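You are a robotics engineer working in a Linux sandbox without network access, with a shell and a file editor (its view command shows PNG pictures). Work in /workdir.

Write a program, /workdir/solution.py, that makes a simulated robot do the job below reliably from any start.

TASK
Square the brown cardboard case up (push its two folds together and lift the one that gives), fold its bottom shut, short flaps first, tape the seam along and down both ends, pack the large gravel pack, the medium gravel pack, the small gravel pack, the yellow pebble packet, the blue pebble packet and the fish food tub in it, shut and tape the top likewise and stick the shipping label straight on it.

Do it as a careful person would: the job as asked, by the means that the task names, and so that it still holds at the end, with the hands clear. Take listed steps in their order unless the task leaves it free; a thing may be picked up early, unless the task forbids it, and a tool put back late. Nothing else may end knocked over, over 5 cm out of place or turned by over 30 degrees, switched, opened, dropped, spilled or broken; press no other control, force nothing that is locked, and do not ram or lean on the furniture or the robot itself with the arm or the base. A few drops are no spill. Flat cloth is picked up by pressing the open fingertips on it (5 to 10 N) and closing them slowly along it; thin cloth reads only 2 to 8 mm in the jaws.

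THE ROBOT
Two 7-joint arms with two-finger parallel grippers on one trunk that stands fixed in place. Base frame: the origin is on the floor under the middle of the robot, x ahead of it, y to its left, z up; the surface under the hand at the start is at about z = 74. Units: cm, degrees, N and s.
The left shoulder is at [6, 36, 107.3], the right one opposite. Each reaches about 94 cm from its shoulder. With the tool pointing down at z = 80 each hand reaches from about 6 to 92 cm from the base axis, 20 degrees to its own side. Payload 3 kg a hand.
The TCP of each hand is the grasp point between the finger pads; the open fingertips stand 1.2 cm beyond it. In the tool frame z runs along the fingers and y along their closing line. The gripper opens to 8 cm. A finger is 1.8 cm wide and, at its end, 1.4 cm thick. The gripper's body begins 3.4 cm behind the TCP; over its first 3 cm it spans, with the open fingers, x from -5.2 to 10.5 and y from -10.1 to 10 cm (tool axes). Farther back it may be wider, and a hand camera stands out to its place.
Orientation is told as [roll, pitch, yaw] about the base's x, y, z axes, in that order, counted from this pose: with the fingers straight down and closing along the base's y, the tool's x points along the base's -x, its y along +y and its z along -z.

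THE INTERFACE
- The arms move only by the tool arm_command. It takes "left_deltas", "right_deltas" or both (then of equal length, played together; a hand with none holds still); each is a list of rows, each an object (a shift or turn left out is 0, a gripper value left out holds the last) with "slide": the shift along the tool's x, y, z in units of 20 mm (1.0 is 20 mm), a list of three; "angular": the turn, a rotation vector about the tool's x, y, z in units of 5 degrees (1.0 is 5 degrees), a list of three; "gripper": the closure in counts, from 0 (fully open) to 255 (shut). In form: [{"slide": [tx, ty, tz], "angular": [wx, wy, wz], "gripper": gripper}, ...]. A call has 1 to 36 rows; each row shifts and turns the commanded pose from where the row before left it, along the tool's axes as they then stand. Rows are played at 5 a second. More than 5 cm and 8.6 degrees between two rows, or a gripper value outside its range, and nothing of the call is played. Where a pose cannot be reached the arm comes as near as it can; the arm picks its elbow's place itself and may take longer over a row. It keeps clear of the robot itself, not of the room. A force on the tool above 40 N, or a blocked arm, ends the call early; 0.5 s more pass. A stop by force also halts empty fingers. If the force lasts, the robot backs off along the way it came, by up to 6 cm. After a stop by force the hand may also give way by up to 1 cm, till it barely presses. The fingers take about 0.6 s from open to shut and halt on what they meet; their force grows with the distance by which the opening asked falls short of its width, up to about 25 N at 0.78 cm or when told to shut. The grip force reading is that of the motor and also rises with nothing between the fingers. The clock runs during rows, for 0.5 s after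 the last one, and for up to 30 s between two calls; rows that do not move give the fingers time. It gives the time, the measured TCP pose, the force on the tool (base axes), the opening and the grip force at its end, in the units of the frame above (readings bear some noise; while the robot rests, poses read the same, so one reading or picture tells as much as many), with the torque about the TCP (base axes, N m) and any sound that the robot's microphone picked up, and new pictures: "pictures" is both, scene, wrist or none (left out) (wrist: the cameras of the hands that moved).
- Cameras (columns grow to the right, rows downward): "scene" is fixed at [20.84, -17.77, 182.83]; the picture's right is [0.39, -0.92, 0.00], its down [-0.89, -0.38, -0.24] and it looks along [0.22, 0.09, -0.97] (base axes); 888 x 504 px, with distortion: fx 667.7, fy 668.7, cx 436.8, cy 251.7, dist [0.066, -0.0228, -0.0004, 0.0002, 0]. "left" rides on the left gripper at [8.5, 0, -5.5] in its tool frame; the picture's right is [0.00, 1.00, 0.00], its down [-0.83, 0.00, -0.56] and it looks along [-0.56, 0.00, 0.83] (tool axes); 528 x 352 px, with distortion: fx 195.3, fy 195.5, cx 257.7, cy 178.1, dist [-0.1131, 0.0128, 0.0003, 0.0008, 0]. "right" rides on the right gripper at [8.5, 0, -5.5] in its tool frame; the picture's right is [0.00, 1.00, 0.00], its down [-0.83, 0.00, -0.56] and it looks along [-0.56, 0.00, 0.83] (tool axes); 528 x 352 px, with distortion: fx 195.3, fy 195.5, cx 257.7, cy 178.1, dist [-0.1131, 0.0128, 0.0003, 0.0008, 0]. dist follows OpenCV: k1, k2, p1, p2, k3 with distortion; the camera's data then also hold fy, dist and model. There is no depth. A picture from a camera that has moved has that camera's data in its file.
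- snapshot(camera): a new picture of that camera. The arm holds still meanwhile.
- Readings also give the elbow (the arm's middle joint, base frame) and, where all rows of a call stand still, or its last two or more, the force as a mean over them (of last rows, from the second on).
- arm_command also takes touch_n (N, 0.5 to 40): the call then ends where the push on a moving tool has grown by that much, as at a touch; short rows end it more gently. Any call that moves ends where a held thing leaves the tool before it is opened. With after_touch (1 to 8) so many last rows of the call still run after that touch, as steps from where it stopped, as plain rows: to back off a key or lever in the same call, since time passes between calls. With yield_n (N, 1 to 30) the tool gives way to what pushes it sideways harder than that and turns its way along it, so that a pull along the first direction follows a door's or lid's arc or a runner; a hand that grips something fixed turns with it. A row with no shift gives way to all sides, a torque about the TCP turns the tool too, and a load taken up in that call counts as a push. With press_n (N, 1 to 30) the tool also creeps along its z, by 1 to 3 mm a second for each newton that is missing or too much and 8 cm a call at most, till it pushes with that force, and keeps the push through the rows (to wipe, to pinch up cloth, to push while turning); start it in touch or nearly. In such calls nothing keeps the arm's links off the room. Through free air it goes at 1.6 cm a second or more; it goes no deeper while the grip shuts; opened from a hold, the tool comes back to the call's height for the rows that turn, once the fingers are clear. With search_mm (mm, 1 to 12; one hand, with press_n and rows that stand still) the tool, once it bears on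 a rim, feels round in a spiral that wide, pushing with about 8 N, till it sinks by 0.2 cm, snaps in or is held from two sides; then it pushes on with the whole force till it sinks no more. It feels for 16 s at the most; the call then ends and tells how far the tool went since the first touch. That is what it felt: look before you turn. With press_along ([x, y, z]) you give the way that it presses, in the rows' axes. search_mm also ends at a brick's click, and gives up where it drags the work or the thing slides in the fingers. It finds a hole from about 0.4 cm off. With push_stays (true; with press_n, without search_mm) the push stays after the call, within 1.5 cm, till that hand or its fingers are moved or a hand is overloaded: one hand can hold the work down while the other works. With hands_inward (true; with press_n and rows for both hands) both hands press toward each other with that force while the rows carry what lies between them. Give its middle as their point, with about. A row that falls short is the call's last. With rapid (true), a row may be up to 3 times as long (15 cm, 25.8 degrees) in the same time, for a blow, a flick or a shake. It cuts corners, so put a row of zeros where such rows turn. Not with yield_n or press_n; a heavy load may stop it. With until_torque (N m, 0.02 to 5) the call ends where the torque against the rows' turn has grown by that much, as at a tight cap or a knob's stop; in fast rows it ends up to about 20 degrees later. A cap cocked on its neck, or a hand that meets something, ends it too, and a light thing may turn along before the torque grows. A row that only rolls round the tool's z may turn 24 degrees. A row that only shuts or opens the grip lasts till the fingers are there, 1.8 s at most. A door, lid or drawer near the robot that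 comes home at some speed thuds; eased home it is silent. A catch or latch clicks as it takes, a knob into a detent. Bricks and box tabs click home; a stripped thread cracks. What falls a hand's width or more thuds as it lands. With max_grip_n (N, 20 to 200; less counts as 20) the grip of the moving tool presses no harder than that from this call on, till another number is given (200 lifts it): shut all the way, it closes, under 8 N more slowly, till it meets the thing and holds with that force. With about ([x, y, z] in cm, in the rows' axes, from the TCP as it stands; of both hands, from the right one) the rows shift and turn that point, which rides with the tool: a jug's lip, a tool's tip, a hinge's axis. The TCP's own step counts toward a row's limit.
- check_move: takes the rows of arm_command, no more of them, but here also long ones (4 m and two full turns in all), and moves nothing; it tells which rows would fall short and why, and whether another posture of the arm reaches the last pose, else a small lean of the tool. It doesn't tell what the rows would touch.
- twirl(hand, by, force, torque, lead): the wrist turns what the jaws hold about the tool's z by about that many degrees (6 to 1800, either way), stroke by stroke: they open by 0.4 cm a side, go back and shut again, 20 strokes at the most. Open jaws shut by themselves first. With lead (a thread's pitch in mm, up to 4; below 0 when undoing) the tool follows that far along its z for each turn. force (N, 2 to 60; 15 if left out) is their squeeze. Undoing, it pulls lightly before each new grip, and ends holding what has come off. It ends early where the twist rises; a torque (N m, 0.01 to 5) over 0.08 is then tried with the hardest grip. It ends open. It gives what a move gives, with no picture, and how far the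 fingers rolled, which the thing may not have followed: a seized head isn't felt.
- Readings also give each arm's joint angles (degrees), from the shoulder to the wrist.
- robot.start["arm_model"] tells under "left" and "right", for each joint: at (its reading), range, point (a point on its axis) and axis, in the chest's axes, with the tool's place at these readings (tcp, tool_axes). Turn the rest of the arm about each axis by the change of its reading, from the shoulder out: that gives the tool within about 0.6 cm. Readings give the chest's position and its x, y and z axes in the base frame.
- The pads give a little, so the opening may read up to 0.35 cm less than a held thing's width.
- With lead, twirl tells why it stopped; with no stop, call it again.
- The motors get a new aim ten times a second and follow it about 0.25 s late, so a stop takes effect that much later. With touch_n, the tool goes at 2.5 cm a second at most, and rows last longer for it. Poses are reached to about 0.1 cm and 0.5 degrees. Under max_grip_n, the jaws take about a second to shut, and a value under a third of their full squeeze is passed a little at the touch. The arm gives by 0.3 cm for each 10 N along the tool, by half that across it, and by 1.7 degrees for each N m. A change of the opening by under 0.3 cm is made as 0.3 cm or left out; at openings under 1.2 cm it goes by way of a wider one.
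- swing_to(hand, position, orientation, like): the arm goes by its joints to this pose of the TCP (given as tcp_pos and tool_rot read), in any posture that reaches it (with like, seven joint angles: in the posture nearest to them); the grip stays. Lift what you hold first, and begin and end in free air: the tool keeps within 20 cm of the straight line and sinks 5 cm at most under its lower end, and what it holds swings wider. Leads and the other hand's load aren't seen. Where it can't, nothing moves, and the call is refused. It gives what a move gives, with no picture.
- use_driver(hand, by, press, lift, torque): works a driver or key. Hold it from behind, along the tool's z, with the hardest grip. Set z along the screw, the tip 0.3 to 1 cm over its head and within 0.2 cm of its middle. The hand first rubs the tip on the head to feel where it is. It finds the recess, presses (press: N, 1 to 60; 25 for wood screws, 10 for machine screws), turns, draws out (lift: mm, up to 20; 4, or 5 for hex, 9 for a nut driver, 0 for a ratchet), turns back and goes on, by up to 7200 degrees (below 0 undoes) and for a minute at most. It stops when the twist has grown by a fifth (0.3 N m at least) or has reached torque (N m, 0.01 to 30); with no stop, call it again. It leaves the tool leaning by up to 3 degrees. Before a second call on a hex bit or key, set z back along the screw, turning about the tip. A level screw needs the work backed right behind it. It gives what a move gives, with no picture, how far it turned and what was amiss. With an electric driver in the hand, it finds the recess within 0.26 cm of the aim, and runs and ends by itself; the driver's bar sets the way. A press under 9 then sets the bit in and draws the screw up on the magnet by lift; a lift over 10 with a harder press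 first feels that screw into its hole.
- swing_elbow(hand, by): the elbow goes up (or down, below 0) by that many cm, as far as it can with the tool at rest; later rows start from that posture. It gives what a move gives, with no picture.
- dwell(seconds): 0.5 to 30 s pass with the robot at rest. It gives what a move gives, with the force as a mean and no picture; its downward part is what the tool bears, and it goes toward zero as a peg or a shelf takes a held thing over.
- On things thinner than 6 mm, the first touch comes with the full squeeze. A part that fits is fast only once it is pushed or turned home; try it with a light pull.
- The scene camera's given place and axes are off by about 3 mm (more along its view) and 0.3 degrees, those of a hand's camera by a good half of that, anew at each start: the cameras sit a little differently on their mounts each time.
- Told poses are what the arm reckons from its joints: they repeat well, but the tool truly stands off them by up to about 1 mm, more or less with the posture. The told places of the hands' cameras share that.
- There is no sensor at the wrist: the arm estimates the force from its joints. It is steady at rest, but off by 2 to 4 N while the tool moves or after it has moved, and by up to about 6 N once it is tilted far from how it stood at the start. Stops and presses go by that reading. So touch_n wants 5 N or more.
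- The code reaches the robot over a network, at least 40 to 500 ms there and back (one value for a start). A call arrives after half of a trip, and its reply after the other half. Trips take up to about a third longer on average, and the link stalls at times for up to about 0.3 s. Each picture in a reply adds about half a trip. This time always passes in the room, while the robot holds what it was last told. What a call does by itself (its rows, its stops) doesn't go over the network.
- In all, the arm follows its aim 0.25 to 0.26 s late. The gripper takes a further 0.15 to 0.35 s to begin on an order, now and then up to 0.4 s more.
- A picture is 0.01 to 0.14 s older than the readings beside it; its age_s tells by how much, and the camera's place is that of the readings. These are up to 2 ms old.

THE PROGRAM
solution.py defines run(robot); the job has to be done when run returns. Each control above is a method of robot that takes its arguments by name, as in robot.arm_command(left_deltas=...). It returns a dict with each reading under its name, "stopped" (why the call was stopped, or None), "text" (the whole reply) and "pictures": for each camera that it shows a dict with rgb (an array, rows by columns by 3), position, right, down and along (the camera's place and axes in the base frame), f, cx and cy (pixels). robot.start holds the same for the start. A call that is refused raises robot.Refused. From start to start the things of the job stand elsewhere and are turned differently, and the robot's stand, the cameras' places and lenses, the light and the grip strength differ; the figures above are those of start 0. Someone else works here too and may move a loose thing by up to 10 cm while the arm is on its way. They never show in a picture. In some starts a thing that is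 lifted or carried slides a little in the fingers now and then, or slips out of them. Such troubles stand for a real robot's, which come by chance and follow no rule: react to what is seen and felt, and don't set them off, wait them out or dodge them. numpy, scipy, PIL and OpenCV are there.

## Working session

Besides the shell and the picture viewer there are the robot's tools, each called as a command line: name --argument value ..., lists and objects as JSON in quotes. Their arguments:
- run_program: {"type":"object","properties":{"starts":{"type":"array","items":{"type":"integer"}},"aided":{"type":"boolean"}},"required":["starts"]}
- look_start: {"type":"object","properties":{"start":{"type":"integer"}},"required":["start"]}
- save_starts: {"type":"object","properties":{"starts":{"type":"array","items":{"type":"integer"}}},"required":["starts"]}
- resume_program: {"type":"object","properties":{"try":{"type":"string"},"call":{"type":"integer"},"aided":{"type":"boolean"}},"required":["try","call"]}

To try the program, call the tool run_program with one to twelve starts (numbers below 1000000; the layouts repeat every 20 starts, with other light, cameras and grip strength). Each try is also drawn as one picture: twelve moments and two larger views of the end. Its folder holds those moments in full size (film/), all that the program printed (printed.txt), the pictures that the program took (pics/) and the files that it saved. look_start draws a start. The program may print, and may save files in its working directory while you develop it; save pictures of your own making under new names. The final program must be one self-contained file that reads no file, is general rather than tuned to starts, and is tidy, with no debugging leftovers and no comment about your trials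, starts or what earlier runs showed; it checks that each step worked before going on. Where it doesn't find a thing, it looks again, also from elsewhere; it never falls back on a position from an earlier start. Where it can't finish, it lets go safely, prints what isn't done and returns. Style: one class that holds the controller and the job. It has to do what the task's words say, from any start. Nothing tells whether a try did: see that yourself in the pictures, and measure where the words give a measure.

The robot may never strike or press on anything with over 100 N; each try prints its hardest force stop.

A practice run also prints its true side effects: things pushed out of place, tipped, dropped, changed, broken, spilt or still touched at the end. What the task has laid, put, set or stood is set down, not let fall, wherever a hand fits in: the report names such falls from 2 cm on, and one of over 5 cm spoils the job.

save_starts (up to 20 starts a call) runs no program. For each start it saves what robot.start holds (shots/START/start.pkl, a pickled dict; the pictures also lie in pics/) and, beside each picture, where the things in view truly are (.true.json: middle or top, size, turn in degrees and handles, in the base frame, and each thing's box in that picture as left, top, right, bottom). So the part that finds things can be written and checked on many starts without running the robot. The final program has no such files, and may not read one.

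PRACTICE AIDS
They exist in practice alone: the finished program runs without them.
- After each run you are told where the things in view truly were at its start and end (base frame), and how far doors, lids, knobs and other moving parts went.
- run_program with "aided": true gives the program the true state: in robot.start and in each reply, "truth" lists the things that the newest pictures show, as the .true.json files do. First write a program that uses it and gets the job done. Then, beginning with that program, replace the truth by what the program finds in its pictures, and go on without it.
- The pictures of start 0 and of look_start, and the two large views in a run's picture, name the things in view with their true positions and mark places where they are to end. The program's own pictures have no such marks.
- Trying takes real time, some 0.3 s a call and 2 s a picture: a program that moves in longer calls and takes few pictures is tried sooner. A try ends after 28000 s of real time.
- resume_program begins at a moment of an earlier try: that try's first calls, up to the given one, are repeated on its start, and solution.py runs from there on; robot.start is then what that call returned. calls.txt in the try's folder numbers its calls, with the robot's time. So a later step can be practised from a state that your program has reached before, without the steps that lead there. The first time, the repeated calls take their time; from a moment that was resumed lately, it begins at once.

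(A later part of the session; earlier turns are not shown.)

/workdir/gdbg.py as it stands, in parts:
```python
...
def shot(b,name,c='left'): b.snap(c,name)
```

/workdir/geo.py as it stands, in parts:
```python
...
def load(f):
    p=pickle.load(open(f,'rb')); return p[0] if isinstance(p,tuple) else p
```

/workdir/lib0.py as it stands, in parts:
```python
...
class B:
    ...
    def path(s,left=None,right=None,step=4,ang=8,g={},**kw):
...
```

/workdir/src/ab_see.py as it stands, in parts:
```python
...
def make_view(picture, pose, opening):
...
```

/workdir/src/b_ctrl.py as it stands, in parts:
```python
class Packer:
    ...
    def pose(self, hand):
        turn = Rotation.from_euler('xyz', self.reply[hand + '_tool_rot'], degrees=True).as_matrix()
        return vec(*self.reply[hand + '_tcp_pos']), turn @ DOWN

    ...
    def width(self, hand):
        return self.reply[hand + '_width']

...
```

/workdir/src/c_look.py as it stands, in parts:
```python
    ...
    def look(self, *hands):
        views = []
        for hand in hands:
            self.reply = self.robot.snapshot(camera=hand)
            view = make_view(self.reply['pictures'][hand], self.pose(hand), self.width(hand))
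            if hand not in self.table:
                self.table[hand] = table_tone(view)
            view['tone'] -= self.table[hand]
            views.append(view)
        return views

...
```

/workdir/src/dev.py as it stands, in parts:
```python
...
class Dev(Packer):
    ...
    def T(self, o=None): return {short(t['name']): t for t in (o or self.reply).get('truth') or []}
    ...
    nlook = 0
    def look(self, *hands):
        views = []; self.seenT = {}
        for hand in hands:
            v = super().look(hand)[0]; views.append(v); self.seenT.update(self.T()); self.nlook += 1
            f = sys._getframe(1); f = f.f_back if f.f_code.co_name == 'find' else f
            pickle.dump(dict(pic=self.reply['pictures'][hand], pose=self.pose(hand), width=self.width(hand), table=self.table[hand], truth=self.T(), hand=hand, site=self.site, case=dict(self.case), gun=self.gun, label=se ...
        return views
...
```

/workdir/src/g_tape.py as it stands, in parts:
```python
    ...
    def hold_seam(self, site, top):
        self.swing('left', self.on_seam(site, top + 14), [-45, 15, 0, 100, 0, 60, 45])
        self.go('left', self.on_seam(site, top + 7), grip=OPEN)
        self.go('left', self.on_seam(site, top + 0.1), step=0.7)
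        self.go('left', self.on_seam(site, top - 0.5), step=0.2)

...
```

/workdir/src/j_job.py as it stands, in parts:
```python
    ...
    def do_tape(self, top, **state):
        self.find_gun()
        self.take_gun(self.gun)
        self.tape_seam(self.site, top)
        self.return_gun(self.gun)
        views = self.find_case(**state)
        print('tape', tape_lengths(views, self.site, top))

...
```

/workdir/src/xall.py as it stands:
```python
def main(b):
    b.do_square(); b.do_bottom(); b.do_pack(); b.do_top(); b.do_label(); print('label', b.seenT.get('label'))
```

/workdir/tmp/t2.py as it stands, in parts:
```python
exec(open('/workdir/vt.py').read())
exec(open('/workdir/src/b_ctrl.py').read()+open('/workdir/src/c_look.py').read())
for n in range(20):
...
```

```bash
cd /workdir && cat src/d_square.py src/f_flaps.py src/g_tape.py src/h_pack.py src/i_label.py; cat mk.sh lg.sh
```

```text
    # ---- squaring the case ----

    def drag_flat(self, fold, by):
        """Slide the flat case to its right with the left fingertips."""
        def tips(y, z):
            return tool_at(fold, (0, y, z + TIP), rz(-90) @ DOWN)

        self.go('left', tips(-12, 12), tips(-12, 2.2), grip=OPEN)
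        if not self.go('left', tips(-12, -0.3), touch_n=6, step=0.3):
            raise Trouble('the flat case was not felt')
        z = local(fold, self.aim['left'][0])[2] - TIP - 0.25
        self.go('left', tips(-12, z), tips(-12 - by, z), step=0.6)
        self.go('left', tips(-12 - by, z + 1), tips(-12 - by, 12), step=2)

    def square_up(self, fold, goal, hold=16):
        """Push the folds together and lift the right one, while the hands slide the case from
        fold to goal (both are sites of the left fold's middle). Then bend the walls past square,
        so that they spring back to square."""
        def vee(site, y, z, lean=8.0):
            return tool_at(site, (0, y, z), rx(lean) @ DOWN, (0, -4, TIP))

        def stop(site, y, z=0.2, lean=0.0):
            return tool_at(site, (0, y, z), rx(-lean) @ rz(-90) @ DOWN, (-0.9, 0, TIP))

        def pinch(left, right, z):
            return stop(fold, left), vee(fold, right, z)

        self.both((stop(fold, 0.7, 12), vee(fold, -41.2, 12)), (stop(fold, 0.7, 5), vee(fold, -41.2, 5)), grip=OPEN)
        if self.both(pinch(0.7, -41.2, 0.32), step=0.5, touch_n=12):
            raise Trouble('the fingers did not get down beside the folds')
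        if not self.go('right', vee(fold, -36.5, 0.32), touch_n=8, step=0.3):
            raise Trouble('the folds of the case were not felt')
        left = 0.1
        right = local(fold, self.aim['right'][0] + self.aim['right'][1] @ vec(0, -4, TIP))[1] + 0.4
        self.both(pinch(left, right, 0.32), pinch(left, right, 3), step=0.4)
        for _ in range(12):
            if self.squeeze() > 25:
                break
            left, right = left - 0.2, right + 0.1
            self.both(pinch(left, right, 3), step=0.1)
        preload = right - (left - 24 - 16 * cos(11))

        def site(t):
            rise = min(1.0, (cos(11) - cos(t)) / (cos(11) - cos(70)))
            early = ramp(t, 14, 42)
            x, y = world(fold, (0, left, 0))[:2]
            return x + (goal[0] - x) * early, y + (goal[1] - y) * rise, fold[2] + (goal[2] - fold[2]) * early

        def at_foot(where, t):
            lean = 22 * ramp(t, 42, 70)
            return stop(where, 0, 0.2 + 0.25 * ramp(t, 25, 45) + 1.8 * sin(lean), lean)

        def on_wall(t, off=0.0):
            z = 3 + 0.7 * ramp(t, 45, 90)
            return stop(goal, off - (z - 0.5) / tan(t), z + off, 39 * ramp(t, 45, 90))

        def lifter(t, press=0.0, where=goal):
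            lean = 8 + 7 * ramp(t, 15, 40)
            depth = 0.55 + (8 * sin(lean) - 0.8) * ramp(t, 10, 40)
            y = -24 - 16 * cos(t) + preload * (1 - ramp(t, 11, 34)) - 0.15 * ramp(t, 60, 80)
            y += depth * (tan(lean) * ramp(t, 11, 20) if t < 90 - lean else cos(t) / sin(t))
            return vee(where, y, 0.3 + 16 * sin(t) - depth - press, lean)

        for angles in ((14, 17, 20), (23, 26, 29, 32, 35, 38, 42), (46, 50, 55, 60), (65, 70)):
            self.both(*[(at_foot(site(t), t), lifter(t, 0, site(t))) for t in angles], step=0.5, turn=2)
        self.wait(2)
        # Let the walls back down and set the left fingers higher, where they can follow the wall.
        self.both(*[(at_foot(goal, t), lifter(t)) for t in (65, 60, 55, 50, 45, 40)], step=0.7, turn=3)
        self.go('left', stop(goal, 0.8, 1.5), stop(goal, 0.5, 4), on_wall(40, 0.7), on_wall(40), step=0.7)
        for angles in ((45, 50, 55, 60), (65, 70, 75), (80, 85, 89)):
            self.both(*[(on_wall(t), lifter(t)) for t in angles], step=0.5, turn=2)
        # The right hand now presses the case to the table, so that the left one can leave.
        self.go('right', lifter(90, 0.7), step=0.2)
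        self.go('left', moved(on_wall(89), 0, 0.6, 0), step=0.15)
        self.go('left', moved(on_wall(89), 0, 3, 0.5), stop(goal, 7, 9, 39), stop(goal, 16, 24), step=2)
        for angles in ((95, 100), (105, 110, 115, 120), (125, 129, 133)):
            self.go('right', *[lifter(t, 0.8 - 0.75 * ramp(t, 92, 112)) for t in angles], step=0.7)
        self.wait(hold)
        self.go('right', *[lifter(t, -0.4) for t in (125, 120, 115, 110, 105, 100, 95, 90, 85)], step=0.7)
        self.go('right', moved(self.aim['right'], 0, -1, 1.5), moved(self.aim['right'], 0, -3, 8), step=1.5)

    # ---- turning the case over ----

    def roll(self, start, low, goal, high, spot, slant=55, tilt=45):
        """Pinch the case between both hands by its end walls and give it a quarter turn about
        its length, top away from the robot. low and high are the heights of the walls' middle
        before and after, and spot is where the fingers bear, (x, z) from that middle."""
        def hands(site, height, turned, gap):
            middle = vec(0, 0, height) + ry(turned) @ vec(spot[0], 0, spot[1])
            return [tool_at(site, middle + vec(0, s * (HALF_LENGTH + gap), 0),
                            ry(turned - tilt) @ rx(-s * slant) @ DOWN, (0, -1.3 * s, TIP)) for _, s in SIDES]

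        self.both(hands(start, low + 14, 0, 5), hands(start, low + 2, 0, 2.5), hands(start, low, 0, 1.2), grip=SHUT)
        if not self.both(hands(start, low, 0, -1.5), touch_n=6, step=0.2):
            raise Trouble('the ends of the case were not felt')
        (left, _), (right, _) = hands(start, low, 0, 0)
        gap = (np.linalg.norm(self.aim['left'][0] - self.aim['right'][0]) - np.linalg.norm(left - right)) / 2 - 0.6
        self.both(hands(start, low, 0, gap), step=0.2)
        aloft = 16.8
        self.both(hands(start, low + 2, 0, gap), hands(start, aloft, 0, gap), hands(goal, aloft, 0, gap), step=1.5, turn=4)
        self.both(*[hands(goal, aloft, a, gap) for a in range(6, 91, 6)])
        self.both(hands(goal, high + 0.7, 90, gap), step=1.5)
        self.both(hands(goal, high - 0.2, 90, gap), step=0.3)
        self.both(hands(goal, high, 90, 0.7), step=0.3)
        self.both(hands(goal, high + 2, 90, 2), hands(goal, high + 16, 90, 6), step=3)

    # ---- folding the flaps ----

    def fold_short_flaps(self, site, top, most=155, hold=20):
        """Bend both short flaps far into the case, so that they spring back to about level."""
        def hands(angle, reach, away=0.0):
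            return [tool_at(site, (0, s * (12 - reach * sin(angle) + 0.15 * cos(angle) + away),
                                   top - 0.45 + reach * cos(angle) + 0.15 * sin(angle)),
                            rx(-s * 15) @ DOWN, (0, -s * (5.4 - 1.4 * ramp(angle, 80, 100)), TIP))
                    for _, s in SIDES]

        self.both(hands(0, 14, 3), hands(0, 5.5, 2.5), grip=OPEN)
        for angles in (range(0, 61, 10), (70, 80, 90), (100, 110, 120, 130), (138, (138 + most) / 2, most)):
            self.both(*[hands(a, 5.5 - 2 * ramp(a, 20, 90)) for a in angles], step=0.7)
        self.wait(hold)
        self.both(*[hands(a, 3.5) for a in (130, 110, 90, 70)], step=0.7)
        self.both([moved(self.aim[hand], 0, 3 * s, 12) for hand, s in SIDES], step=2)

    def reach_across(self, poses):
        """Get ready for the left hand at the near flap and the right at the far one, elbow out of the way."""
        self.go('left', moved(poses[0], 0, 22, 4), grip=OPEN)
        self.swing('right', moved(poses[1], 0, -12, 0), [-62, 60, 100, 98, -53, 102, -140])

    def fold_long_flaps(self, site, top, hold=8):
        """Lay both long flaps down, the near one with the left hand and the far one with the right."""
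        def hands(angle, reach, away=0.0):
            lean = 10 + 25 * ramp(angle, 0, 60)
            return [tool_at(site, (-s * (8.15 - reach * sin(angle) + 0.15 * cos(angle) + away), 4 * s,
                                   top - 0.15 + reach * cos(angle) + 0.15 * sin(angle)),
                            ry(-s * lean) @ rz(90 - 90 * s) @ DOWN, (1.8 * ramp(angle, 50, 60) - 0.9, 0, TIP))
                    for _, s in SIDES]

        self.reach_across(hands(0, 16, 3))
        self.both(hands(0, 16, 3), hands(0, 6, 2), grip=OPEN)
        for angles in ((0, 10, 20), (30, 40, 50, 60), (70, 80, 85, 90, 93)):
            self.both(*[hands(a, 6 - 1.5 * ramp(a, 20, 90)) for a in angles], step=0.7)
        self.wait(hold)
        self.both(*[hands(a, 4.5) for a in (75, 60, 45, 30)], step=0.7)
        self.both([moved(self.aim[hand], -2.5 * s, 0, 8) for hand, s in SIDES], step=2)


    def flare_flaps(self, site, top, most=100, hold=6):
        """Bend all four top flaps outward, so that a hand can work in the case."""
        def short(angle, reach, back=0.0):
            return [tool_at(site, (0, s * (11.85 + reach * sin(angle) - back),
                                   top - 0.45 + reach * cos(angle) + 0.15 * sin(angle)),
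                            rx(-s * 10) @ DOWN, (0, -s * 4, TIP)) for _, s in SIDES]

        def long(angle, reach, back=0.0):
            return [tool_at(site, (-s * (8 + reach * sin(angle) - back), 4 * s,
                                   top - 0.15 + reach * cos(angle) + 0.15 * sin(angle)),
                            ry(-s * (20 - 20 * ramp(angle, 20, 70))) @ rz(90 - 90 * s) @ DOWN, (0.9, 0, TIP))
                    for _, s in SIDES]

        for hands in (short, long):
            if hands is long:
                self.reach_across(hands(0, 14, 1.5))
            self.both(hands(0, 14, 1.5), hands(0, 6, 1.5), grip=OPEN, step=2)
            for angles in ((0, 15, 30), (45, 60, 75), (90, most)):
                self.both(*[hands(a, 6 - 1.5 * ramp(a, 20, 90)) for a in angles], step=0.7)
            self.wait(hold)
            self.both(*[hands(a, 4.5) for a in (85, 70, 55, 40)], step=0.7)
            self.both([moved(self.aim[hand], 0, 0, 10) for hand, _ in SIDES], step=2)

    def shut_top(self, site, top):
        """Shut the top of the full case. The short flaps cannot be creased flat over the goods, so
        one hand or the other always holds them down. It ends with the left hand on both long flaps."""
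        def arc(hinge, level, angle, reach):
            """Where a fingertip bears on a flap from outside: distance from the middle, and height."""
            if angle < 0:
                return hinge + 0.15 - 8 * sin(angle), level + 8 * cos(angle) - 2
            reach = 6 + (reach - 6) * ramp(angle, 20, 90)
            return hinge - reach * sin(angle) + 0.15 * cos(angle), level + reach * cos(angle) + 0.15 * sin(angle)

        def right_short(angle):
            y, z = arc(12, top - 0.45, angle, 3.5)
            return tool_at(site, (6.3, -y, z), rx(20) @ rz(180) @ DOWN, (0, 1.4 * ramp(angle, 80, 100) - 5.4, TIP))

        def left_short(angle):
            y, z = arc(12, top - 0.45, angle, 8)
            return tool_at(site, (-5.5, y, z), DOWN, (0, 4, TIP))

        def far(angle):
            x, z = arc(8.15, top - 0.15, angle, 4.5)
            return tool_at(site, (x, -7.5, z), ry(10 + 25 * ramp(angle, 0, 60)) @ rz(180) @ DOWN,
                           (1.8 * ramp(angle, 50, 60) - 0.9, 0, TIP))

        def near(angle):
            x, z = arc(8.15, top - 0.15, angle, 4.15)
            return tool_at(site, (-x, 8, z), rx(-20) @ rz(-90) @ DOWN, (0.9, -4, TIP))

        def sweep(hand, pose, outward, last):
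            start = pose(-66)
            wide = start[0] + rz(site[2]) @ vec(*outward, 0), start[1]
            self.go(hand, moved(wide, 0, 0, 10), wide, step=2)
            for angles in ((-66, -55, -45, -30, -15), (0, 15, 30, 45, 60), (70, 80, 85, last)):
                self.go(hand, *[pose(a) for a in angles], step=0.7)

        self.swing('right', moved(right_short(-66), 0, 0, 20), [-62, 60, 100, 98, -53, 102, -140])
        self.grip('right', OPEN)
        sweep('right', right_short, (0, -1), 100)
        self.go('left', moved(left_short(-66), 0, 0, 20), grip=OPEN)
        sweep('left', left_short, (0, 1), 90)
        self.shift('left', 0, 0, -1.5, step=0.5)
        self.go('right', moved(right_short(90), 0, -1, 2), moved(right_short(90), 0, -10, 14), step=2)
        self.go('right', moved(far(-66), 0, -12, 12), grip=SHUT)
        self.shift('left', 0, 0, 0.9, step=0.5)
        sweep('right', far, (1, 0), 91)
        self.go('left', moved(left_short(90), 0, 0, 5), moved(left_short(90), -8, 16, 14), step=2)
        self.swing('left', moved(near(-66), 0, 6, 12), [-45, 15, 0, 100, 0, 60, 45])
        sweep('left', near, (-1, 0), 90)
        self.shift('left', 0, 0, -0.5, step=0.2)
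        self.go('right', moved(far(90), 1, 0, 3), moved(far(90), 3, -14, 14), step=2)

    # ---- taping ----

    @staticmethod
    def on_handle(gun, back=0.0):
        """The grasp of the lying tape gun, slanted so that the handle's end bears on the hand."""
        return tool_at(gun, (-3.2, -1.7, 2.9), ry(-21) @ DOWN, (0, 0, back))

    def take_gun(self, gun):
        self.swing('right', moved(self.on_handle(gun, 12), 0, 0, 14), [-35, 0, 0, 125, 0, 55, -45])
        self.go('right', self.on_handle(gun, 12), self.on_handle(gun, 4), grip=OPEN)
        if self.go('right', self.on_handle(gun), step=0.5, touch_n=12):
            raise Trouble('the fingers met the tape gun too early')
        if not 1.7 < self.grip('right', SHUT) < 2.7:
            raise Trouble('the tape gun is not in the fingers')
        self.go('right', moved(self.on_handle(gun), 0, 0, 3), step=0.7)
        self.go('right', moved(self.on_handle(gun), 0, 0, 30), step=2)

    def return_gun(self, gun):
        self.go('right', moved(self.on_handle(gun), 0, 0, 30), moved(self.on_handle(gun), 0, 0, 5), step=2, turn=5)
        self.go('right', moved(self.on_handle(gun), 0, 0, -0.3), step=0.4, touch_n=7)
        self.grip('right', OPEN)
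        self.go('right', self.on_handle(gun, 6), step=1.5)
        self.go('right', moved(self.on_handle(gun, 12), 0, 0, 14))

    @staticmethod
    def on_seam(site, z):
        """The left hand with one finger over each long flap."""
        return tool_at(site, (0, 8, z), rx(-20) @ rz(-90) @ DOWN, (0.9, 0, TIP))

    def hold_seam(self, site, top):
        self.swing('left', self.on_seam(site, top + 14), [-45, 15, 0, 100, 0, 60, 45])
        self.go('left', self.on_seam(site, top + 7), grip=OPEN)
        self.go('left', self.on_seam(site, top + 0.1), step=0.7)
        self.go('left', self.on_seam(site, top - 0.5), step=0.2)

    def tape_seam(self, site, top):
        """Tack the long flaps together, then run a strip up one end, along the seam and down the other."""
        def roller(y, z, slope):
            gun = np.column_stack([(0, cos(slope), -sin(slope)), (0, sin(slope), cos(slope)), (1, 0, 0)])
            return tool_at(site, vec(0, y, top + z + 0.25) + gun @ vec(-17.3, 3.35, 0), gun @ ry(-21) @ DOWN)

        def on_edge(z):
            return tool_at(site, (-6.3, 8, top + z), rz(-30) @ ry(-55) @ DOWN, (0.9, 0, TIP))

        def corner(side, angle, radius, slope):
            return roller(side * (HALF_LENGTH - 0.3 + radius * cos(angle)), radius * sin(angle) - 0.3, slope)

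        self.go('right', roller(-16, 6, 55), step=3, turn=6)
        self.go('right', roller(-2, 6, 55), roller(-2, 2.5, 55), step=2)
        self.go('right', roller(-2, 0.7, 55), step=0.3)
        self.go('right', roller(-6, 0.7, 55), step=0.5)
        self.go('right', roller(-6, 11, 55), step=1)
        self.go('right', roller(-14, 7, 55), step=2)
        self.go('left', self.on_seam(site, top + 8), on_edge(8), on_edge(1), step=2, grip=SHUT)
        self.go('left', on_edge(-0.9), step=0.2)
        end = HALF_LENGTH
        self.go('right', roller(10, 6, 70), roller(15, 2, 82), roller(15, -4.6, 82), step=2, turn=5)
        self.go('right', roller(end, -4.6, 82), step=1)
        self.go('right', roller(end, -3, 79), step=0.4, turn=2)
        self.go('right', roller(end, -1, 68), step=0.4, turn=2)
        self.go('right', corner(1, 0, 0.7, 62), corner(1, 30, 1.0, 58), corner(1, 60, 1.0, 55), corner(1, 90, 0.9, 55), step=0.3, turn=3)
        for y in (8, 0, -8, -12):
            self.go('right', roller(y, 0.7, 50), step=1)
        self.go('right', roller(-end - 1, 1, 40), roller(-end - 2, 0, 25), roller(-end - 2, -1, 12), step=0.7, turn=5)
        self.go('right', roller(-end - 0.8, -1, 12), step=0.3)
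        for z in (-2.5, -4, -5):
            self.go('right', roller(-end - 0.8, z, 12), step=0.4)
        self.go('right', roller(-end - 3, -5, 20), roller(-17, 3, 45), roller(-17, 8, 55), step=1)
        self.go('left', on_edge(10), step=2)

    # ---- packing ----

    @staticmethod
    def on_goods(name, site, above=0.0):
        """The grasp of one of the goods: by its sides, near its top and clear of the tray's rim."""
        size, _, pitch = GOODS[name][:3]
        site = site[0], site[1], wrap(site[2] - 70, 180) + 70 if size[0] > size[1] else 45
        z = max(TRAY_FLOOR + size[2] - 0.5, 2.7 + 0.9 * sin(pitch))
        return tool_at(site, (0, 0, z + above), ry(-pitch) @ rz(180) @ DOWN)

    def find_goods(self, name):
        """Bring the open hand over one of the goods, looking again from there and, if it is gone, all round."""
        case = placed(self.site, case_shape(**self.case))
        lookouts = [(self.edge + 16, y) for y in (18, 0, -20, -45)]
        for _ in range(8):
            before = self.goods.pop(name, None)
            if before is not None:
                self.go('left', self.on_goods(name, before, 22), self.on_goods(name, before, 14), grip=OPEN, step=3)
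            elif lookouts:
                self.shift('left', 0, 0, TABLE + 34 - self.aim['left'][0][2])
                self.go('left', (vec(*lookouts.pop(0), TABLE + 34), ry(-15) @ rz(180) @ DOWN), grip=OPEN)
            found = self.spot_goods(self.look('left')[0], [name], case)
            self.goods.update(found)
            if found and before is not None and np.linalg.norm(found[name][:2] - before[:2]) < 2.5:
                return
        raise Trouble('the %s was not found' % name)

    def pick(self, name):
        site, width = self.goods[name], GOODS[name][0][1]
        self.go('left', self.on_goods(name, site, 4), grip=closure(width + 1.8), step=2)
        if self.go('left', self.on_goods(name, site), step=0.5, touch_n=10):
            raise Trouble('the fingers came down on something')
        if abs(self.grip('left', SHUT) - width + 0.1) > 0.5:
            raise Trouble('the %s is not in the fingers' % name)
        self.go('left', self.on_goods(name, site, 3), step=1)
        self.go('left', self.on_goods(name, site, 20), step=3)

    def place(self, name):
        """Set the held thing down in the case. To reach the ends the hand tilts its fingers outward."""
        size, _, pitch, roll, spot = GOODS[name]

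        def inside(z):
            return tool_at(self.site, (spot[0], spot[1], z), rx(roll) @ ry(-pitch) @ rz(180) @ DOWN)

        self.go('left', inside(25), step=3, turn=6)
        self.go('left', inside(spot[2] + 4), step=2.5)
        self.go('left', inside(spot[2]), step=0.4, touch_n=12)
        self.grip('left', closure(size[1] + 0.9))
        p, rot = self.aim['left']
        self.go('left', (p - 2.5 * rot[:, 2], rot), step=0.8)
        self.go('left', inside(25), step=3)

    # ---- labelling ----

    @staticmethod
    def at_label(label, along, up):
        """The slanted hand, placed from the free end of the label on its feeder."""
        return tool_at(label, (along - LABEL[0] / 2, 0, FEEDER_TOP + up), ry(-45) @ rz(-90) @ DOWN)

    def take_label(self, label):
        """Pinch the end of the label that overhangs its feeder, and peel the label off."""
        def pinch(along, up):
            return self.at_label(label, along, up)

        self.go('right', pinch(-3, 1.9), grip=closure(4))
        if self.go('right', pinch(1.5, 1.9), step=0.5, touch_n=12):
            raise Trouble('the fingers met the label feeder')
        self.grip('right', SHUT)
        self.go('right', pinch(1.9, 3), pinch(2.5, 5), pinch(2.5, 9), pinch(-4, 14), step=0.8)

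    def lay_label(self, site, top):
        """Lay the label on the near half of the top, free end first, and press it on."""
        def lay(y, z, slope):
            return tool_at(site, (-4.15, y, top + z), rx(90 - slope) @ DOWN)

        def dab(y, z):
            return tool_at(site, (-4.15, y, top + z + TIP), rz(90) @ DOWN)

        self.go('right', lay(-1.5, 16, 45), lay(-1.5, 9, 45), step=2.5)
        self.go('right', lay(-1.5, 7, 45), lay(-2.1, 6, 48), lay(-2.7, 4.5, 53), lay(-3.1, 3.3, 60), step=0.5, turn=3)
        self.go('right', lay(-3.1, 2, 60), step=0.1, touch_n=6)
        z = local(site, self.aim['right'][0])[2] - top
        for opening in (1, 2, 4):
            self.go('right', lay(-3.1, z + opening / 4, 60), grip=closure(opening))
        self.go('right', lay(-7, z + 2.2, 60), step=0.4)
        self.go('right', lay(-8, z + 6, 60), dab(4, 6), grip=closure(2.5), step=2)
        for y in (4, 2, 0, -2, -4):
            self.go('right', dab(y, 1), step=1)
            self.go('right', dab(y, -0.3), step=0.25)
            self.go('right', dab(y, 1), step=0.5)
        self.go('right', dab(-4, 14))
#!/bin/bash
# mk.sh x1.py : dev build
cd /workdir/src; cat a_head.py ab_see.py [b-k]_*.py dev.py "$@" > /workdir/solution.py; python3 -c "import ast;ast.parse(open('/workdir/solution.py').read())"
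#!/bin/bash
# lg.sh nruns nlines width [grep]
for d in $(ls -d /workdir/runs/* | sort | tail -${1:-1}); do echo "== $(basename $d)"; grep -E "${4:-.}" $d/log.txt | tail -${2:-60} | sed -E "s/ tNone//; s/[bflr]B=(8[89]|9[0-4]) //g; s/[lrb]W=(8[7-9]|9[0-3]) //g; s/[bflr]T=-?[12] //g" | cut -c1-${3:-200}; tail -4 $d/printed.txt 2>/dev/null | cut -c1-200; done
```

```bash
cd /workdir && python3 - <<'E'
import re
p='src/c_look.py'; s=open(p).read()
s=s.replace("""            self.reply = self.robot.snapshot(camera=hand)
            view = make_view(self.reply['pictures'][hand], self.pose(hand), self.width(hand))
""","""            view = make_view(self.picture(hand), self.pose(hand), self.width(hand))
""")
s=s.replace("""    def look(self, *hands):""","""    def picture(self, hand):
        return self.robot.snapshot(camera=hand)['pictures'][hand]

    def look(self, *hands):""")
open(p,'w').write(s)
p='src/dev.py'; s=open(p).read()
s=s.replace("""    def look(self, *hands):
""","""    def picture(self, hand):
        self.shot = self.robot.snapshot(camera=hand); return self.shot['pictures'][hand]
    def look(self, *hands):
""")
s=s.replace("self.seenT.update(self.T()); self.nlook","self.seenT.update(self.T(self.shot)); self.nlook")
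s=s.replace("pic=self.reply['pictures'][hand], pose=self.pose(hand), width=self.width(hand), table=self.table[hand], truth=self.T()","pic=self.shot['pictures'][hand], pose=self.pose(hand), width=self.width(hand), table=self.table[hand], truth=self.T(self.shot)")
open(p,'w').write(s)
E
./mk.sh xall.py; echo ok
```

```text
ok
```

run_program --starts '[15,5]' --aided true

```text
start 15: the program ran to its end; ended at 499 s after 228 calls; force stops 0; side effects: gravel pack is still touched; picture: runs/071_start15/film.png
truly, at the start (base frame, cm): brown cardboard case middle [38.9, -24.4, 74.1], turned -92.0 degrees; large gravel pack middle [32.7, 2.0, 76.3], turned -92.0 degrees; brown cardboard case inside top [34.5, -24.3, 82.3], turned -92.0 degrees; medium gravel pack middle [41.0, 2.0, 76.0], turned -89.0 degrees; small gravel pack middle [49.3, 2.0, 75.8], turned -86.0 degrees; yellow pebble packet middle [32.7, 12.7, 75.7], turned -88.0 degrees; blue pebble packet middle [41.0, 12.7, 75.7], turned -93.0 degrees; fish food tub middle [49.3, 12.7, 76.3], turned -90.0 degrees; shipping label middle [61.5, -55.0, 81.5], turned -90.0 degrees; brown cardboard case back wall middle [38.4, -40.4, 75.0], turned to 178.0 degrees (shut 90.0, open 0.0); brown cardboard case left wall middle [39.1, -20.4, 74.8], turned to 2.0 degrees (shut 90.0, open 0.0); brown cardboard case front top flap middle [48.0, -24.7, 74.1], turned to 0.0 degrees (shut 90.0, open 0.0); brown cardboard case back top flap middle [47.4, -40.7, 75.0], turned to 0.0 degrees (shut 90.0, open 0.0); brown cardboard case left top flap middle [47.7, -20.7, 74.8], turned to 0.0 degrees (shut 90.0, open 0.0); teal t-shirt middle [71.1, 22.9, 77.4], its own corners (two of the hem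, then the upper outer ends) [[72.3, 19.7, 75.2], [73.0, 22.3, 74.5], [79.8, 28.8, 74.5], [61.2, 20.2, 74.6]], the middle of its top edge [69.5, 27.3, 74.6], 21% lying open; brown cardboard case front bottom flap middle [29.9, -24.1, 74.1], turned to 0.0 degrees (shut 90.0, open 0.0)
truly, at the end (base frame, cm): brown cardboard case middle [54.2, -31.1, 79.1], turned -89.0 degrees; large gravel pack middle [32.7, 2.0, 76.3], turned -92.0 degrees; brown cardboard case inside top [46.0, -31.2, 74.7], turned -89.0 degrees; medium gravel pack middle [41.0, 2.0, 76.0], turned -89.0 degrees; small gravel pack middle [49.3, 2.0, 75.8], turned -86.0 degrees; yellow pebble packet middle [32.7, 12.7, 75.7], turned -88.0 degrees; blue pebble packet middle [41.0, 12.7, 75.7], turned -93.0 degrees; fish food tub middle [49.3, 12.7, 76.3], turned -90.0 degrees; shipping label middle [61.5, -55.0, 81.5], turned -90.0 degrees; order tray middle [41.0, 6.5, 74.6], turned -90.0 degrees; brown cardboard case left top flap middle [45.7, -15.8, 86.0], turned to -56.4 degrees (shut 90.0, open 0.0); brown cardboard case left wall middle [45.8, -19.2, 79.1], turned to 88.9 degrees (shut 90.0, open 0.0); brown cardboard case left bottom flap middle [46.0, -23.2, 74.5], turned to 90.2 degrees (shut 90.0, open 0.0); brown cardboard case right top flap middle [46.3, -46.9, 86.0], turned to -57.3 degrees (shut 90.0, open 0.0); brown cardboard case back top flap middle [34.5, -31.6, 86.4], turned to -55.3 degrees (shut 90.0, open 0.0); brown cardboard case back wall middle [37.9, -31.6, 79.1], turned to 91.1 degrees (shut 90.0, open 0.0)
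truly, parts that move: brown cardboard case back wall turns from 90 (shut) to 0 (open) degrees: 178 at the start, 46.1 to 178 on the way, 91.1 at the end; brown cardboard case left wall turns from 90 (shut) to 0 (open) degrees: 2 at the start, 2 to 133.9 on the way, 88.9 at the end; brown cardboard case front top flap turns from 90 (shut) to 0 (open) degrees: 0 at the start, -98.7 to 0.9 on the way, -57.6 at the end; brown cardboard case back top flap turns from 90 (shut) to 0 (open) degrees: 0 at the start, -95 to 1.2 on the way, -55.3 at the end; brown cardboard case left top flap turns from 90 (shut) to 0 (open) degrees: 0 at the start, -96.9 to 0 on the way, -56.4 at the end; brown cardboard case front bottom flap turns from 90 (shut) to 0 (open) degrees: 0 at the start, 0 to 90.4 on the way, 90.3 at the end; brown cardboard case back bottom flap turns from 90 (shut) to 0 (open) degrees: 0 at the start, 0 to 90.3 on the way, 90 at the end; brown cardboard case left bottom flap turns from 90 (shut) to 0 (open) degrees: 0 at the start, 0 to 148.3 on the way, 90.2 at the end

start 5: the program ran to its end; ended at 455 s after 213 calls; force stops 0; side effects: none; picture: runs/071_start5/film.png
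truly, at the start (base frame, cm): brown cardboard case middle [53.4, -15.6, 74.1], turned -78.0 degrees; large gravel pack middle [45.4, 8.3, 76.3], turned -91.0 degrees; brown cardboard case inside top [49.0, -16.5, 82.3], turned -78.0 degrees; medium gravel pack middle [53.7, 8.4, 76.0], turned -88.0 degrees; small gravel pack middle [62.0, 8.5, 75.8], turned -85.0 degrees; yellow pebble packet middle [45.3, 19.0, 75.7], turned -87.0 degrees; blue pebble packet middle [53.6, 19.1, 75.7], turned -92.0 degrees; fish food tub middle [61.9, 19.2, 76.3], turned -89.0 degrees; shipping label middle [76.5, -50.0, 81.5], turned -90.0 degrees; order tray middle [53.6, 12.9, 74.6], turned -89.0 degrees; brown cardboard case back wall middle [56.5, -31.3, 75.0], turned to 178.0 degrees (shut 90.0, open 0.0); brown cardboard case back top flap middle [65.4, -29.5, 75.0], turned to 0.0 degrees (shut 90.0, open 0.0); brown cardboard case back bottom flap middle [47.7, -33.1, 75.0], turned to 0.0 degrees (shut 90.0, open 0.0); brown cardboard case front top flap middle [62.2, -13.8, 74.1], turned to 0.0 degrees (shut 90.0, open 0.0); brown cardboard case left wall middle [52.6, -11.7, 74.8], turned to 2.0 degrees (shut 90.0, open 0.0); brown cardboard case left top flap middle [61.1, -10.0, 74.8], turned to 0.0 degrees (shut 90.0, open 0.0)
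truly, at the end (base frame, cm): brown cardboard case middle [61.6, -25.0, 78.3], turned -90.0 degrees; large gravel pack middle [45.4, 8.3, 76.3], turned -91.0 degrees; medium gravel pack middle [53.7, 8.4, 76.0], turned -88.0 degrees; small gravel pack middle [62.0, 8.5, 75.8], turned -85.0 degrees; yellow pebble packet middle [45.3, 19.0, 75.7], turned -87.0 degrees; blue pebble packet middle [53.6, 19.1, 75.7], turned -92.0 degrees; fish food tub middle [61.9, 19.2, 76.3], turned -89.0 degrees; shipping label middle [76.5, -50.0, 81.5], turned -90.0 degrees; brown cardboard case back top flap middle [53.1, -25.1, 94.8], turned to 1.1 degrees (shut 90.0, open 0.0); brown cardboard case right top flap middle [59.7, -37.1, 90.1], turned to -0.0 degrees (shut 90.0, open 0.0); brown cardboard case left top flap middle [59.5, -12.8, 90.1], turned to 0.0 degrees (shut 90.0, open 0.0)
truly, parts that move: brown cardboard case back wall turns from 90 (shut) to 0 (open) degrees: 178 at the start, 46.3 to 178 on the way, 90.2 at the end; brown cardboard case back top flap turns from 90 (shut) to 0 (open) degrees: 0 at the start, 0 to 1.1 on the way, 1.1 at the end; brown cardboard case back bottom flap turns from 90 (shut) to 0 (open) degrees: 0 at the start, 0 to 90.3 on the way, 52.4 at the end; brown cardboard case front top flap turns from 90 (shut) to 0 (open) degrees: 0 at the start, -0.3 to 1 on the way, 0.7 at the end; brown cardboard case left wall turns from 90 (shut) to 0 (open) degrees: 2 at the start, 2 to 133.7 on the way, 89.8 at the end; brown cardboard case left top flap turns from 90 (shut) to 0 (open) degrees: 0 at the start, 0 to 0.1 on the way, 0 at the end; brown cardboard case front bottom flap turns from 90 (shut) to 0 (open) degrees: 0 at the start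, 0 to 90.3 on the way, 63.5 at the end; brown cardboard case left bottom flap turns from 90 (shut) to 0 (open) degrees: 0 at the start, 0 to 148.5 on the way, 87.8 at the end
```

```bash
cd /workdir && ./lg.sh 2 100 260
```

```text
== 071_start15
survey edge 23.8 (23.8) flat (-0.1 -0.1 0.0) gun (nan nan nan) label (-0.3 -0.0 -2.1) (0.0 0.2 5.2) (-0.2 0.1 9.3) (-0.1 0.0 0.1) (-0.2 0.0 5.8) (-0.1 0.2 2.0) (-0.2 0.1 64.5) bench (46.0 -31.0 0.0)
t17 flat case(39.3 -12.4 -2.1) err(-0.1 0.1 -0.1) q0.67 
t107 case(43.2 -34.0 -0.2) err(-0.1 0.0 -0.4) q0.62 lW=91
t141 case(46.0 -31.0 -0.2) err(-0.1 -0.0 -0.2) q0.67 lW=89
t221 case(45.8 -31.0 -0.9) err(-0.1 -0.0 0.3) q0.62 bB=53 fB=52 rB=92
t234 tape gun(44.3 -71.9 10.0) err(nan nan nan) q0.59 
t341 case(45.8 -31.0 -0.7) err(-0.1 -0.1 0.2) q0.65 rB=92
tape (np.float64(0.0), [np.float64(1.5), np.float64(6.5)])
t374 case(46.1 -31.1 0.1) err(-0.1 -0.1 0.3) q0.64 rB=91
t412 case(46.0 -31.3 0.2) err(-0.0 -0.2 0.2) q0.62 lW=89
t478 case(46.1 -31.4 0.8) err(0.1 -0.1 -0.1) q0.47 bT=-55 fT=-58 lT=-56 rT=-57
ABORT the fingers came down on something []
  truth abort t=499 bT=-55 lT=-56 rT=-57
== 071_start5
survey edge 38.8 (38.8) flat (-0.2 -0.5 0.2) gun (nan nan nan) label (-0.6 -0.5 0.3) (0.1 -0.2 -0.4) (0.0 -0.1 2.1) (0.2 -0.2 -0.5) (-0.1 -0.2 -1.5) (0.1 -0.6 1.6) (0.8 -0.2 89.8) bench (52.8 -24.9 0.0)
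t20 flat case(51.0 -4.2 11.5) err(0.1 -0.4 -0.5) q0.67 
t115 case(55.1 -26.2 0.0) err(-0.1 -0.3 0.0) q0.63 lW=91
t150 case(52.9 -25.0 0.2) err(0.0 -0.2 -0.1) q0.63 lW=88
t234 case(52.8 -25.3 0.7) err(-0.0 -0.2 1.2) q0.59 bB=53 fB=51 rB=90
t247 tape gun(63.9 -64.1 -1.5) err(nan nan nan) q0.60 
t360 case(52.8 -25.3 0.2) err(0.0 -0.3 0.7) q0.55 bB=42 fB=53 rB=90
tape (np.float64(23.0), [np.float64(6.75), np.float64(1.0)])
t396 case(52.8 -25.2 0.1) err(0.0 -0.3 0.1) q0.56 fB=53 rB=89
ABORT the case was not seen as it should be ['do_pack:989', 'turn_to:969', 'find_case:543']
  truth abort t=452 bT=1
```

View /workdir/runs/071_start5/film.png

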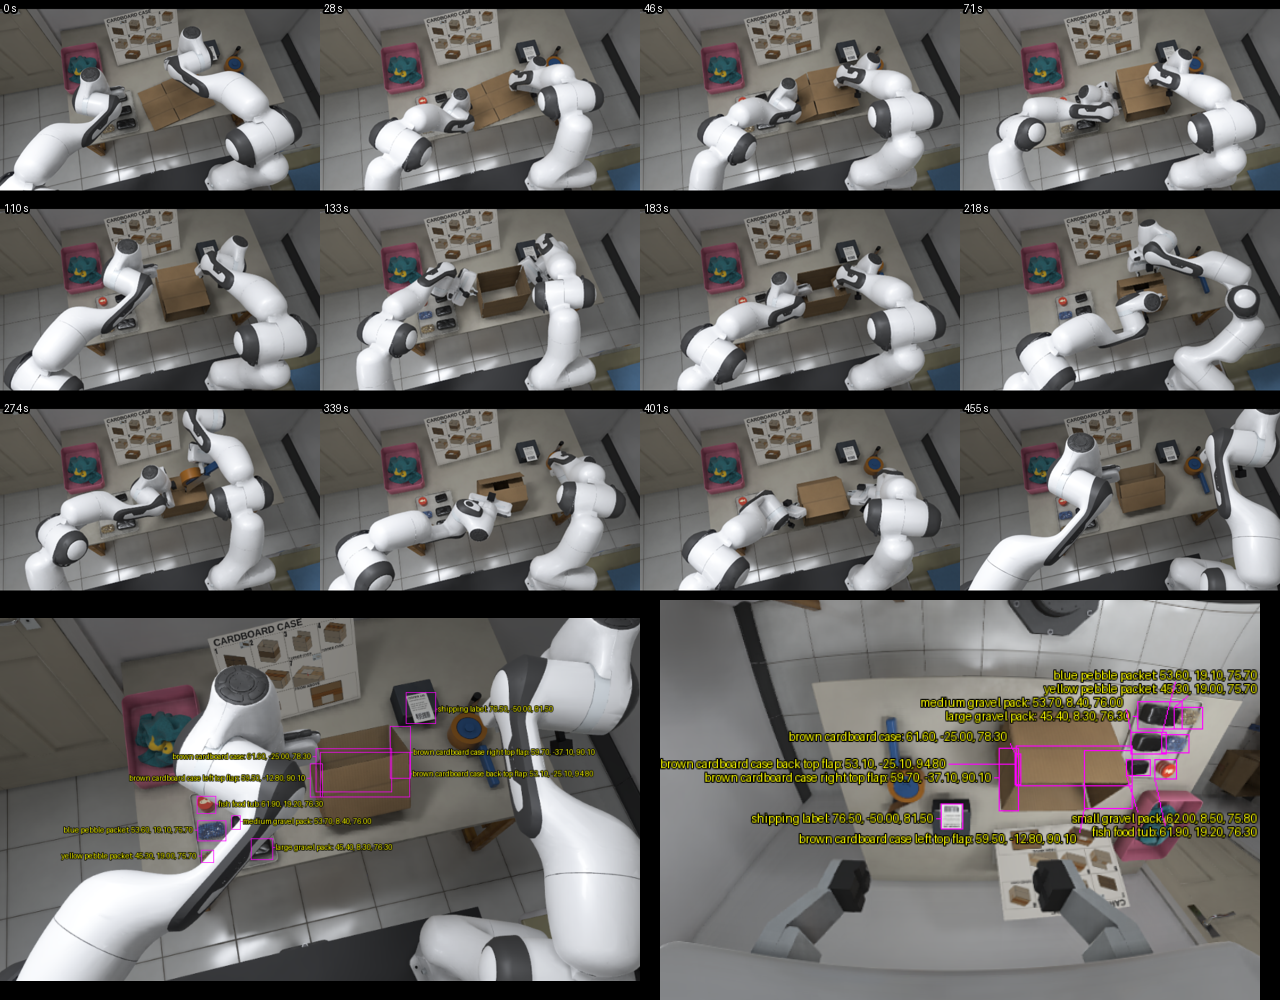

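```bash
cd /workdir && ls runs/071_start5 runs/071_start5/pics | head -80; sed -n 95,160p runs/071_start5/calls.txt | cut -c1-200
```

```text
runs/071_start5:
abort.png
abort_left.pkl
abort_right.pkl
abort_scene.pkl
calls.txt
film
film.png
log.txt
pics
printed.txt
solution.py
v01_survey_left.pkl
v02_survey_right.pkl
v03_find_left.pkl
v04_find_right.pkl
v05_find_left.pkl
v06_find_right.pkl
v07_find_left.pkl
v08_find_right.pkl
v09_find_left.pkl
v10_find_right.pkl
v11_find_right.pkl
v12_find_left.pkl
v13_find_right.pkl
v14_find_left.pkl
v15_find_right.pkl
v16_find_left.pkl
v17_find_right.pkl
v18_find_left.pkl
v19_find_right.pkl
v20_find_left.pkl
v21_find_right.pkl
v22_find_left.pkl
v23_find_right.pkl

runs/071_start5/pics:
000_left.json
000_left.png
000_right.json
000_right.png
000_scene.json
000_scene.png
008_left.json
008_left.png
009_right.json
009_right.png
016_left.json
016_left.png
017_right.json
017_right.png
065_left.json
065_left.png
066_right.json
066_right.png
089_left.json
089_left.png
090_right.json
090_right.png
123_left.json
123_left.png
124_right.json
124_right.png
133_right.json
133_right.png
185_left.json
185_left.png
186_right.json
186_right.png
205_left.json
205_left.png
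206_right.json
206_right.png
226_left.json
226_left.png
227_right.json
227_right.png
234_left.json
234_left.png
235_right.json
95 232.6 s swing_to
96 233.6 s arm_command
97 233.9 s snapshot
98 234.3 s snapshot
99 237.1 s swing_to
100 238.6 s arm_command
101 239.8 s arm_command
102 242.5 s arm_command
103 244.1 s arm_command
104 245.7 s swing_to
105 247.4 s arm_command
106 247.7 s snapshot
107 250.3 s arm_command
108 251.9 s swing_to
109 253.5 s arm_command
110 255.5 s arm_command
111 257.8 s arm_command
112 259.8 s arm_command
113 261.6 s arm_command
114 265.1 s arm_command
115 269.2 s arm_command
116 271.8 s arm_command
117 273.9 s arm_command
118 276.3 s arm_command
119 279.3 s arm_command
120 281.1 s arm_command
121 285.9 s arm_command
122 288.7 s arm_command
123 294.3 s arm_command
124 295.6 s arm_command
125 297.3 s arm_command
126 300.1 s arm_command
127 304.2 s arm_command
128 306.2 s arm_command
129 308.6 s arm_command
130 310.9 s arm_command
131 312.7 s arm_command
132 318.1 s arm_command
133 319.9 s arm_command
134 321.4 s arm_command
135 323.0 s arm_command
136 324.3 s arm_command
137 330.1 s arm_command
138 332.0 s arm_command
139 339.4 s arm_command
140 343.0 s arm_command
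141 345.2 s arm_command
142 347.0 s arm_command
143 348.7 s arm_command
144 350.3 s arm_command
145 353.1 s swing_to
146 354.1 s arm_command
147 356.0 s arm_command
148 357.6 s arm_command
149 359.1 s swing_to
150 360.0 s arm_command
151 360.3 s snapshot
152 360.8 s snapshot
153 365.1 s arm_command
154 367.6 s arm_command
155 369.2 s arm_command
156 370.9 s arm_command
157 374.8 s arm_command
158 376.7 s arm_command
159 378.0 s arm_command
160 379.8 s arm_command
```

```bash
cd /workdir && cat > pv.py <<'E'
#!/usr/bin/env python3
# pv.py cols scale file.pkl|png ... -> tmp/a.png
import sys, pickle, cv2, numpy as np, glob, os
if os.path.exists('tmp/a.png'): os.remove('tmp/a.png')
cols, sc = int(sys.argv[1]), float(sys.argv[2]); ims = []
for pat in sys.argv[3:]:
    for f in sorted(glob.glob(pat)):
        if f.endswith('.pkl'):
            d = pickle.load(open(f, 'rb')); im = (d['pic'] if isinstance(d, dict) else d[0])['rgb'][:, :, ::-1].copy()
        else: im = cv2.imread(f)
        im = cv2.resize(im, None, fx=sc, fy=sc, interpolation=cv2.INTER_CUBIC if sc > 1 else cv2.INTER_AREA)
        cv2.putText(im, '/'.join(f.split('/')[-2:])[:40], (2, 12), 0, 0.4, (0, 255, 255), 1); ims.append(im)
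h, w = max(i.shape[0] for i in ims), max(i.shape[1] for i in ims)
out = np.zeros((h * -(-len(ims) // cols), w * cols, 3), np.uint8)
for k, im in enumerate(ims): out[k // cols * h:k // cols * h + im.shape[0], k % cols * w:k % cols * w + im.shape[1]] = im
cv2.imwrite('tmp/a.png', out)
E
chmod +x pv.py; ./pv.py 2 1.2 'runs/071_start5/v1[23]*' 'runs/071_start15/v1[23]*'
cat > src/x11.py <<'E'
def main(b):
    b.verbose = True
    d = pickle.load(open('/workdir/runs/071_start5/v11_find_right.pkl', 'rb'))
    b.table = {h: pickle.load(open('/workdir/runs/071_start5/v%s.pkl' % n, 'rb'))['table'] for h, n in (('left', '01_survey_left'), ('right', '02_survey_right'))}
    b.site, b.case, b.gun, b.label, b.edge = d['site'], d['case'], d['gun'], d['label'], d['edge']
    b.hold_seam(b.site, 18.15)
    b.do_tape(18.15, bottom=(90, 90))
E
./mk.sh x11.py
```

```text
(no output)
```

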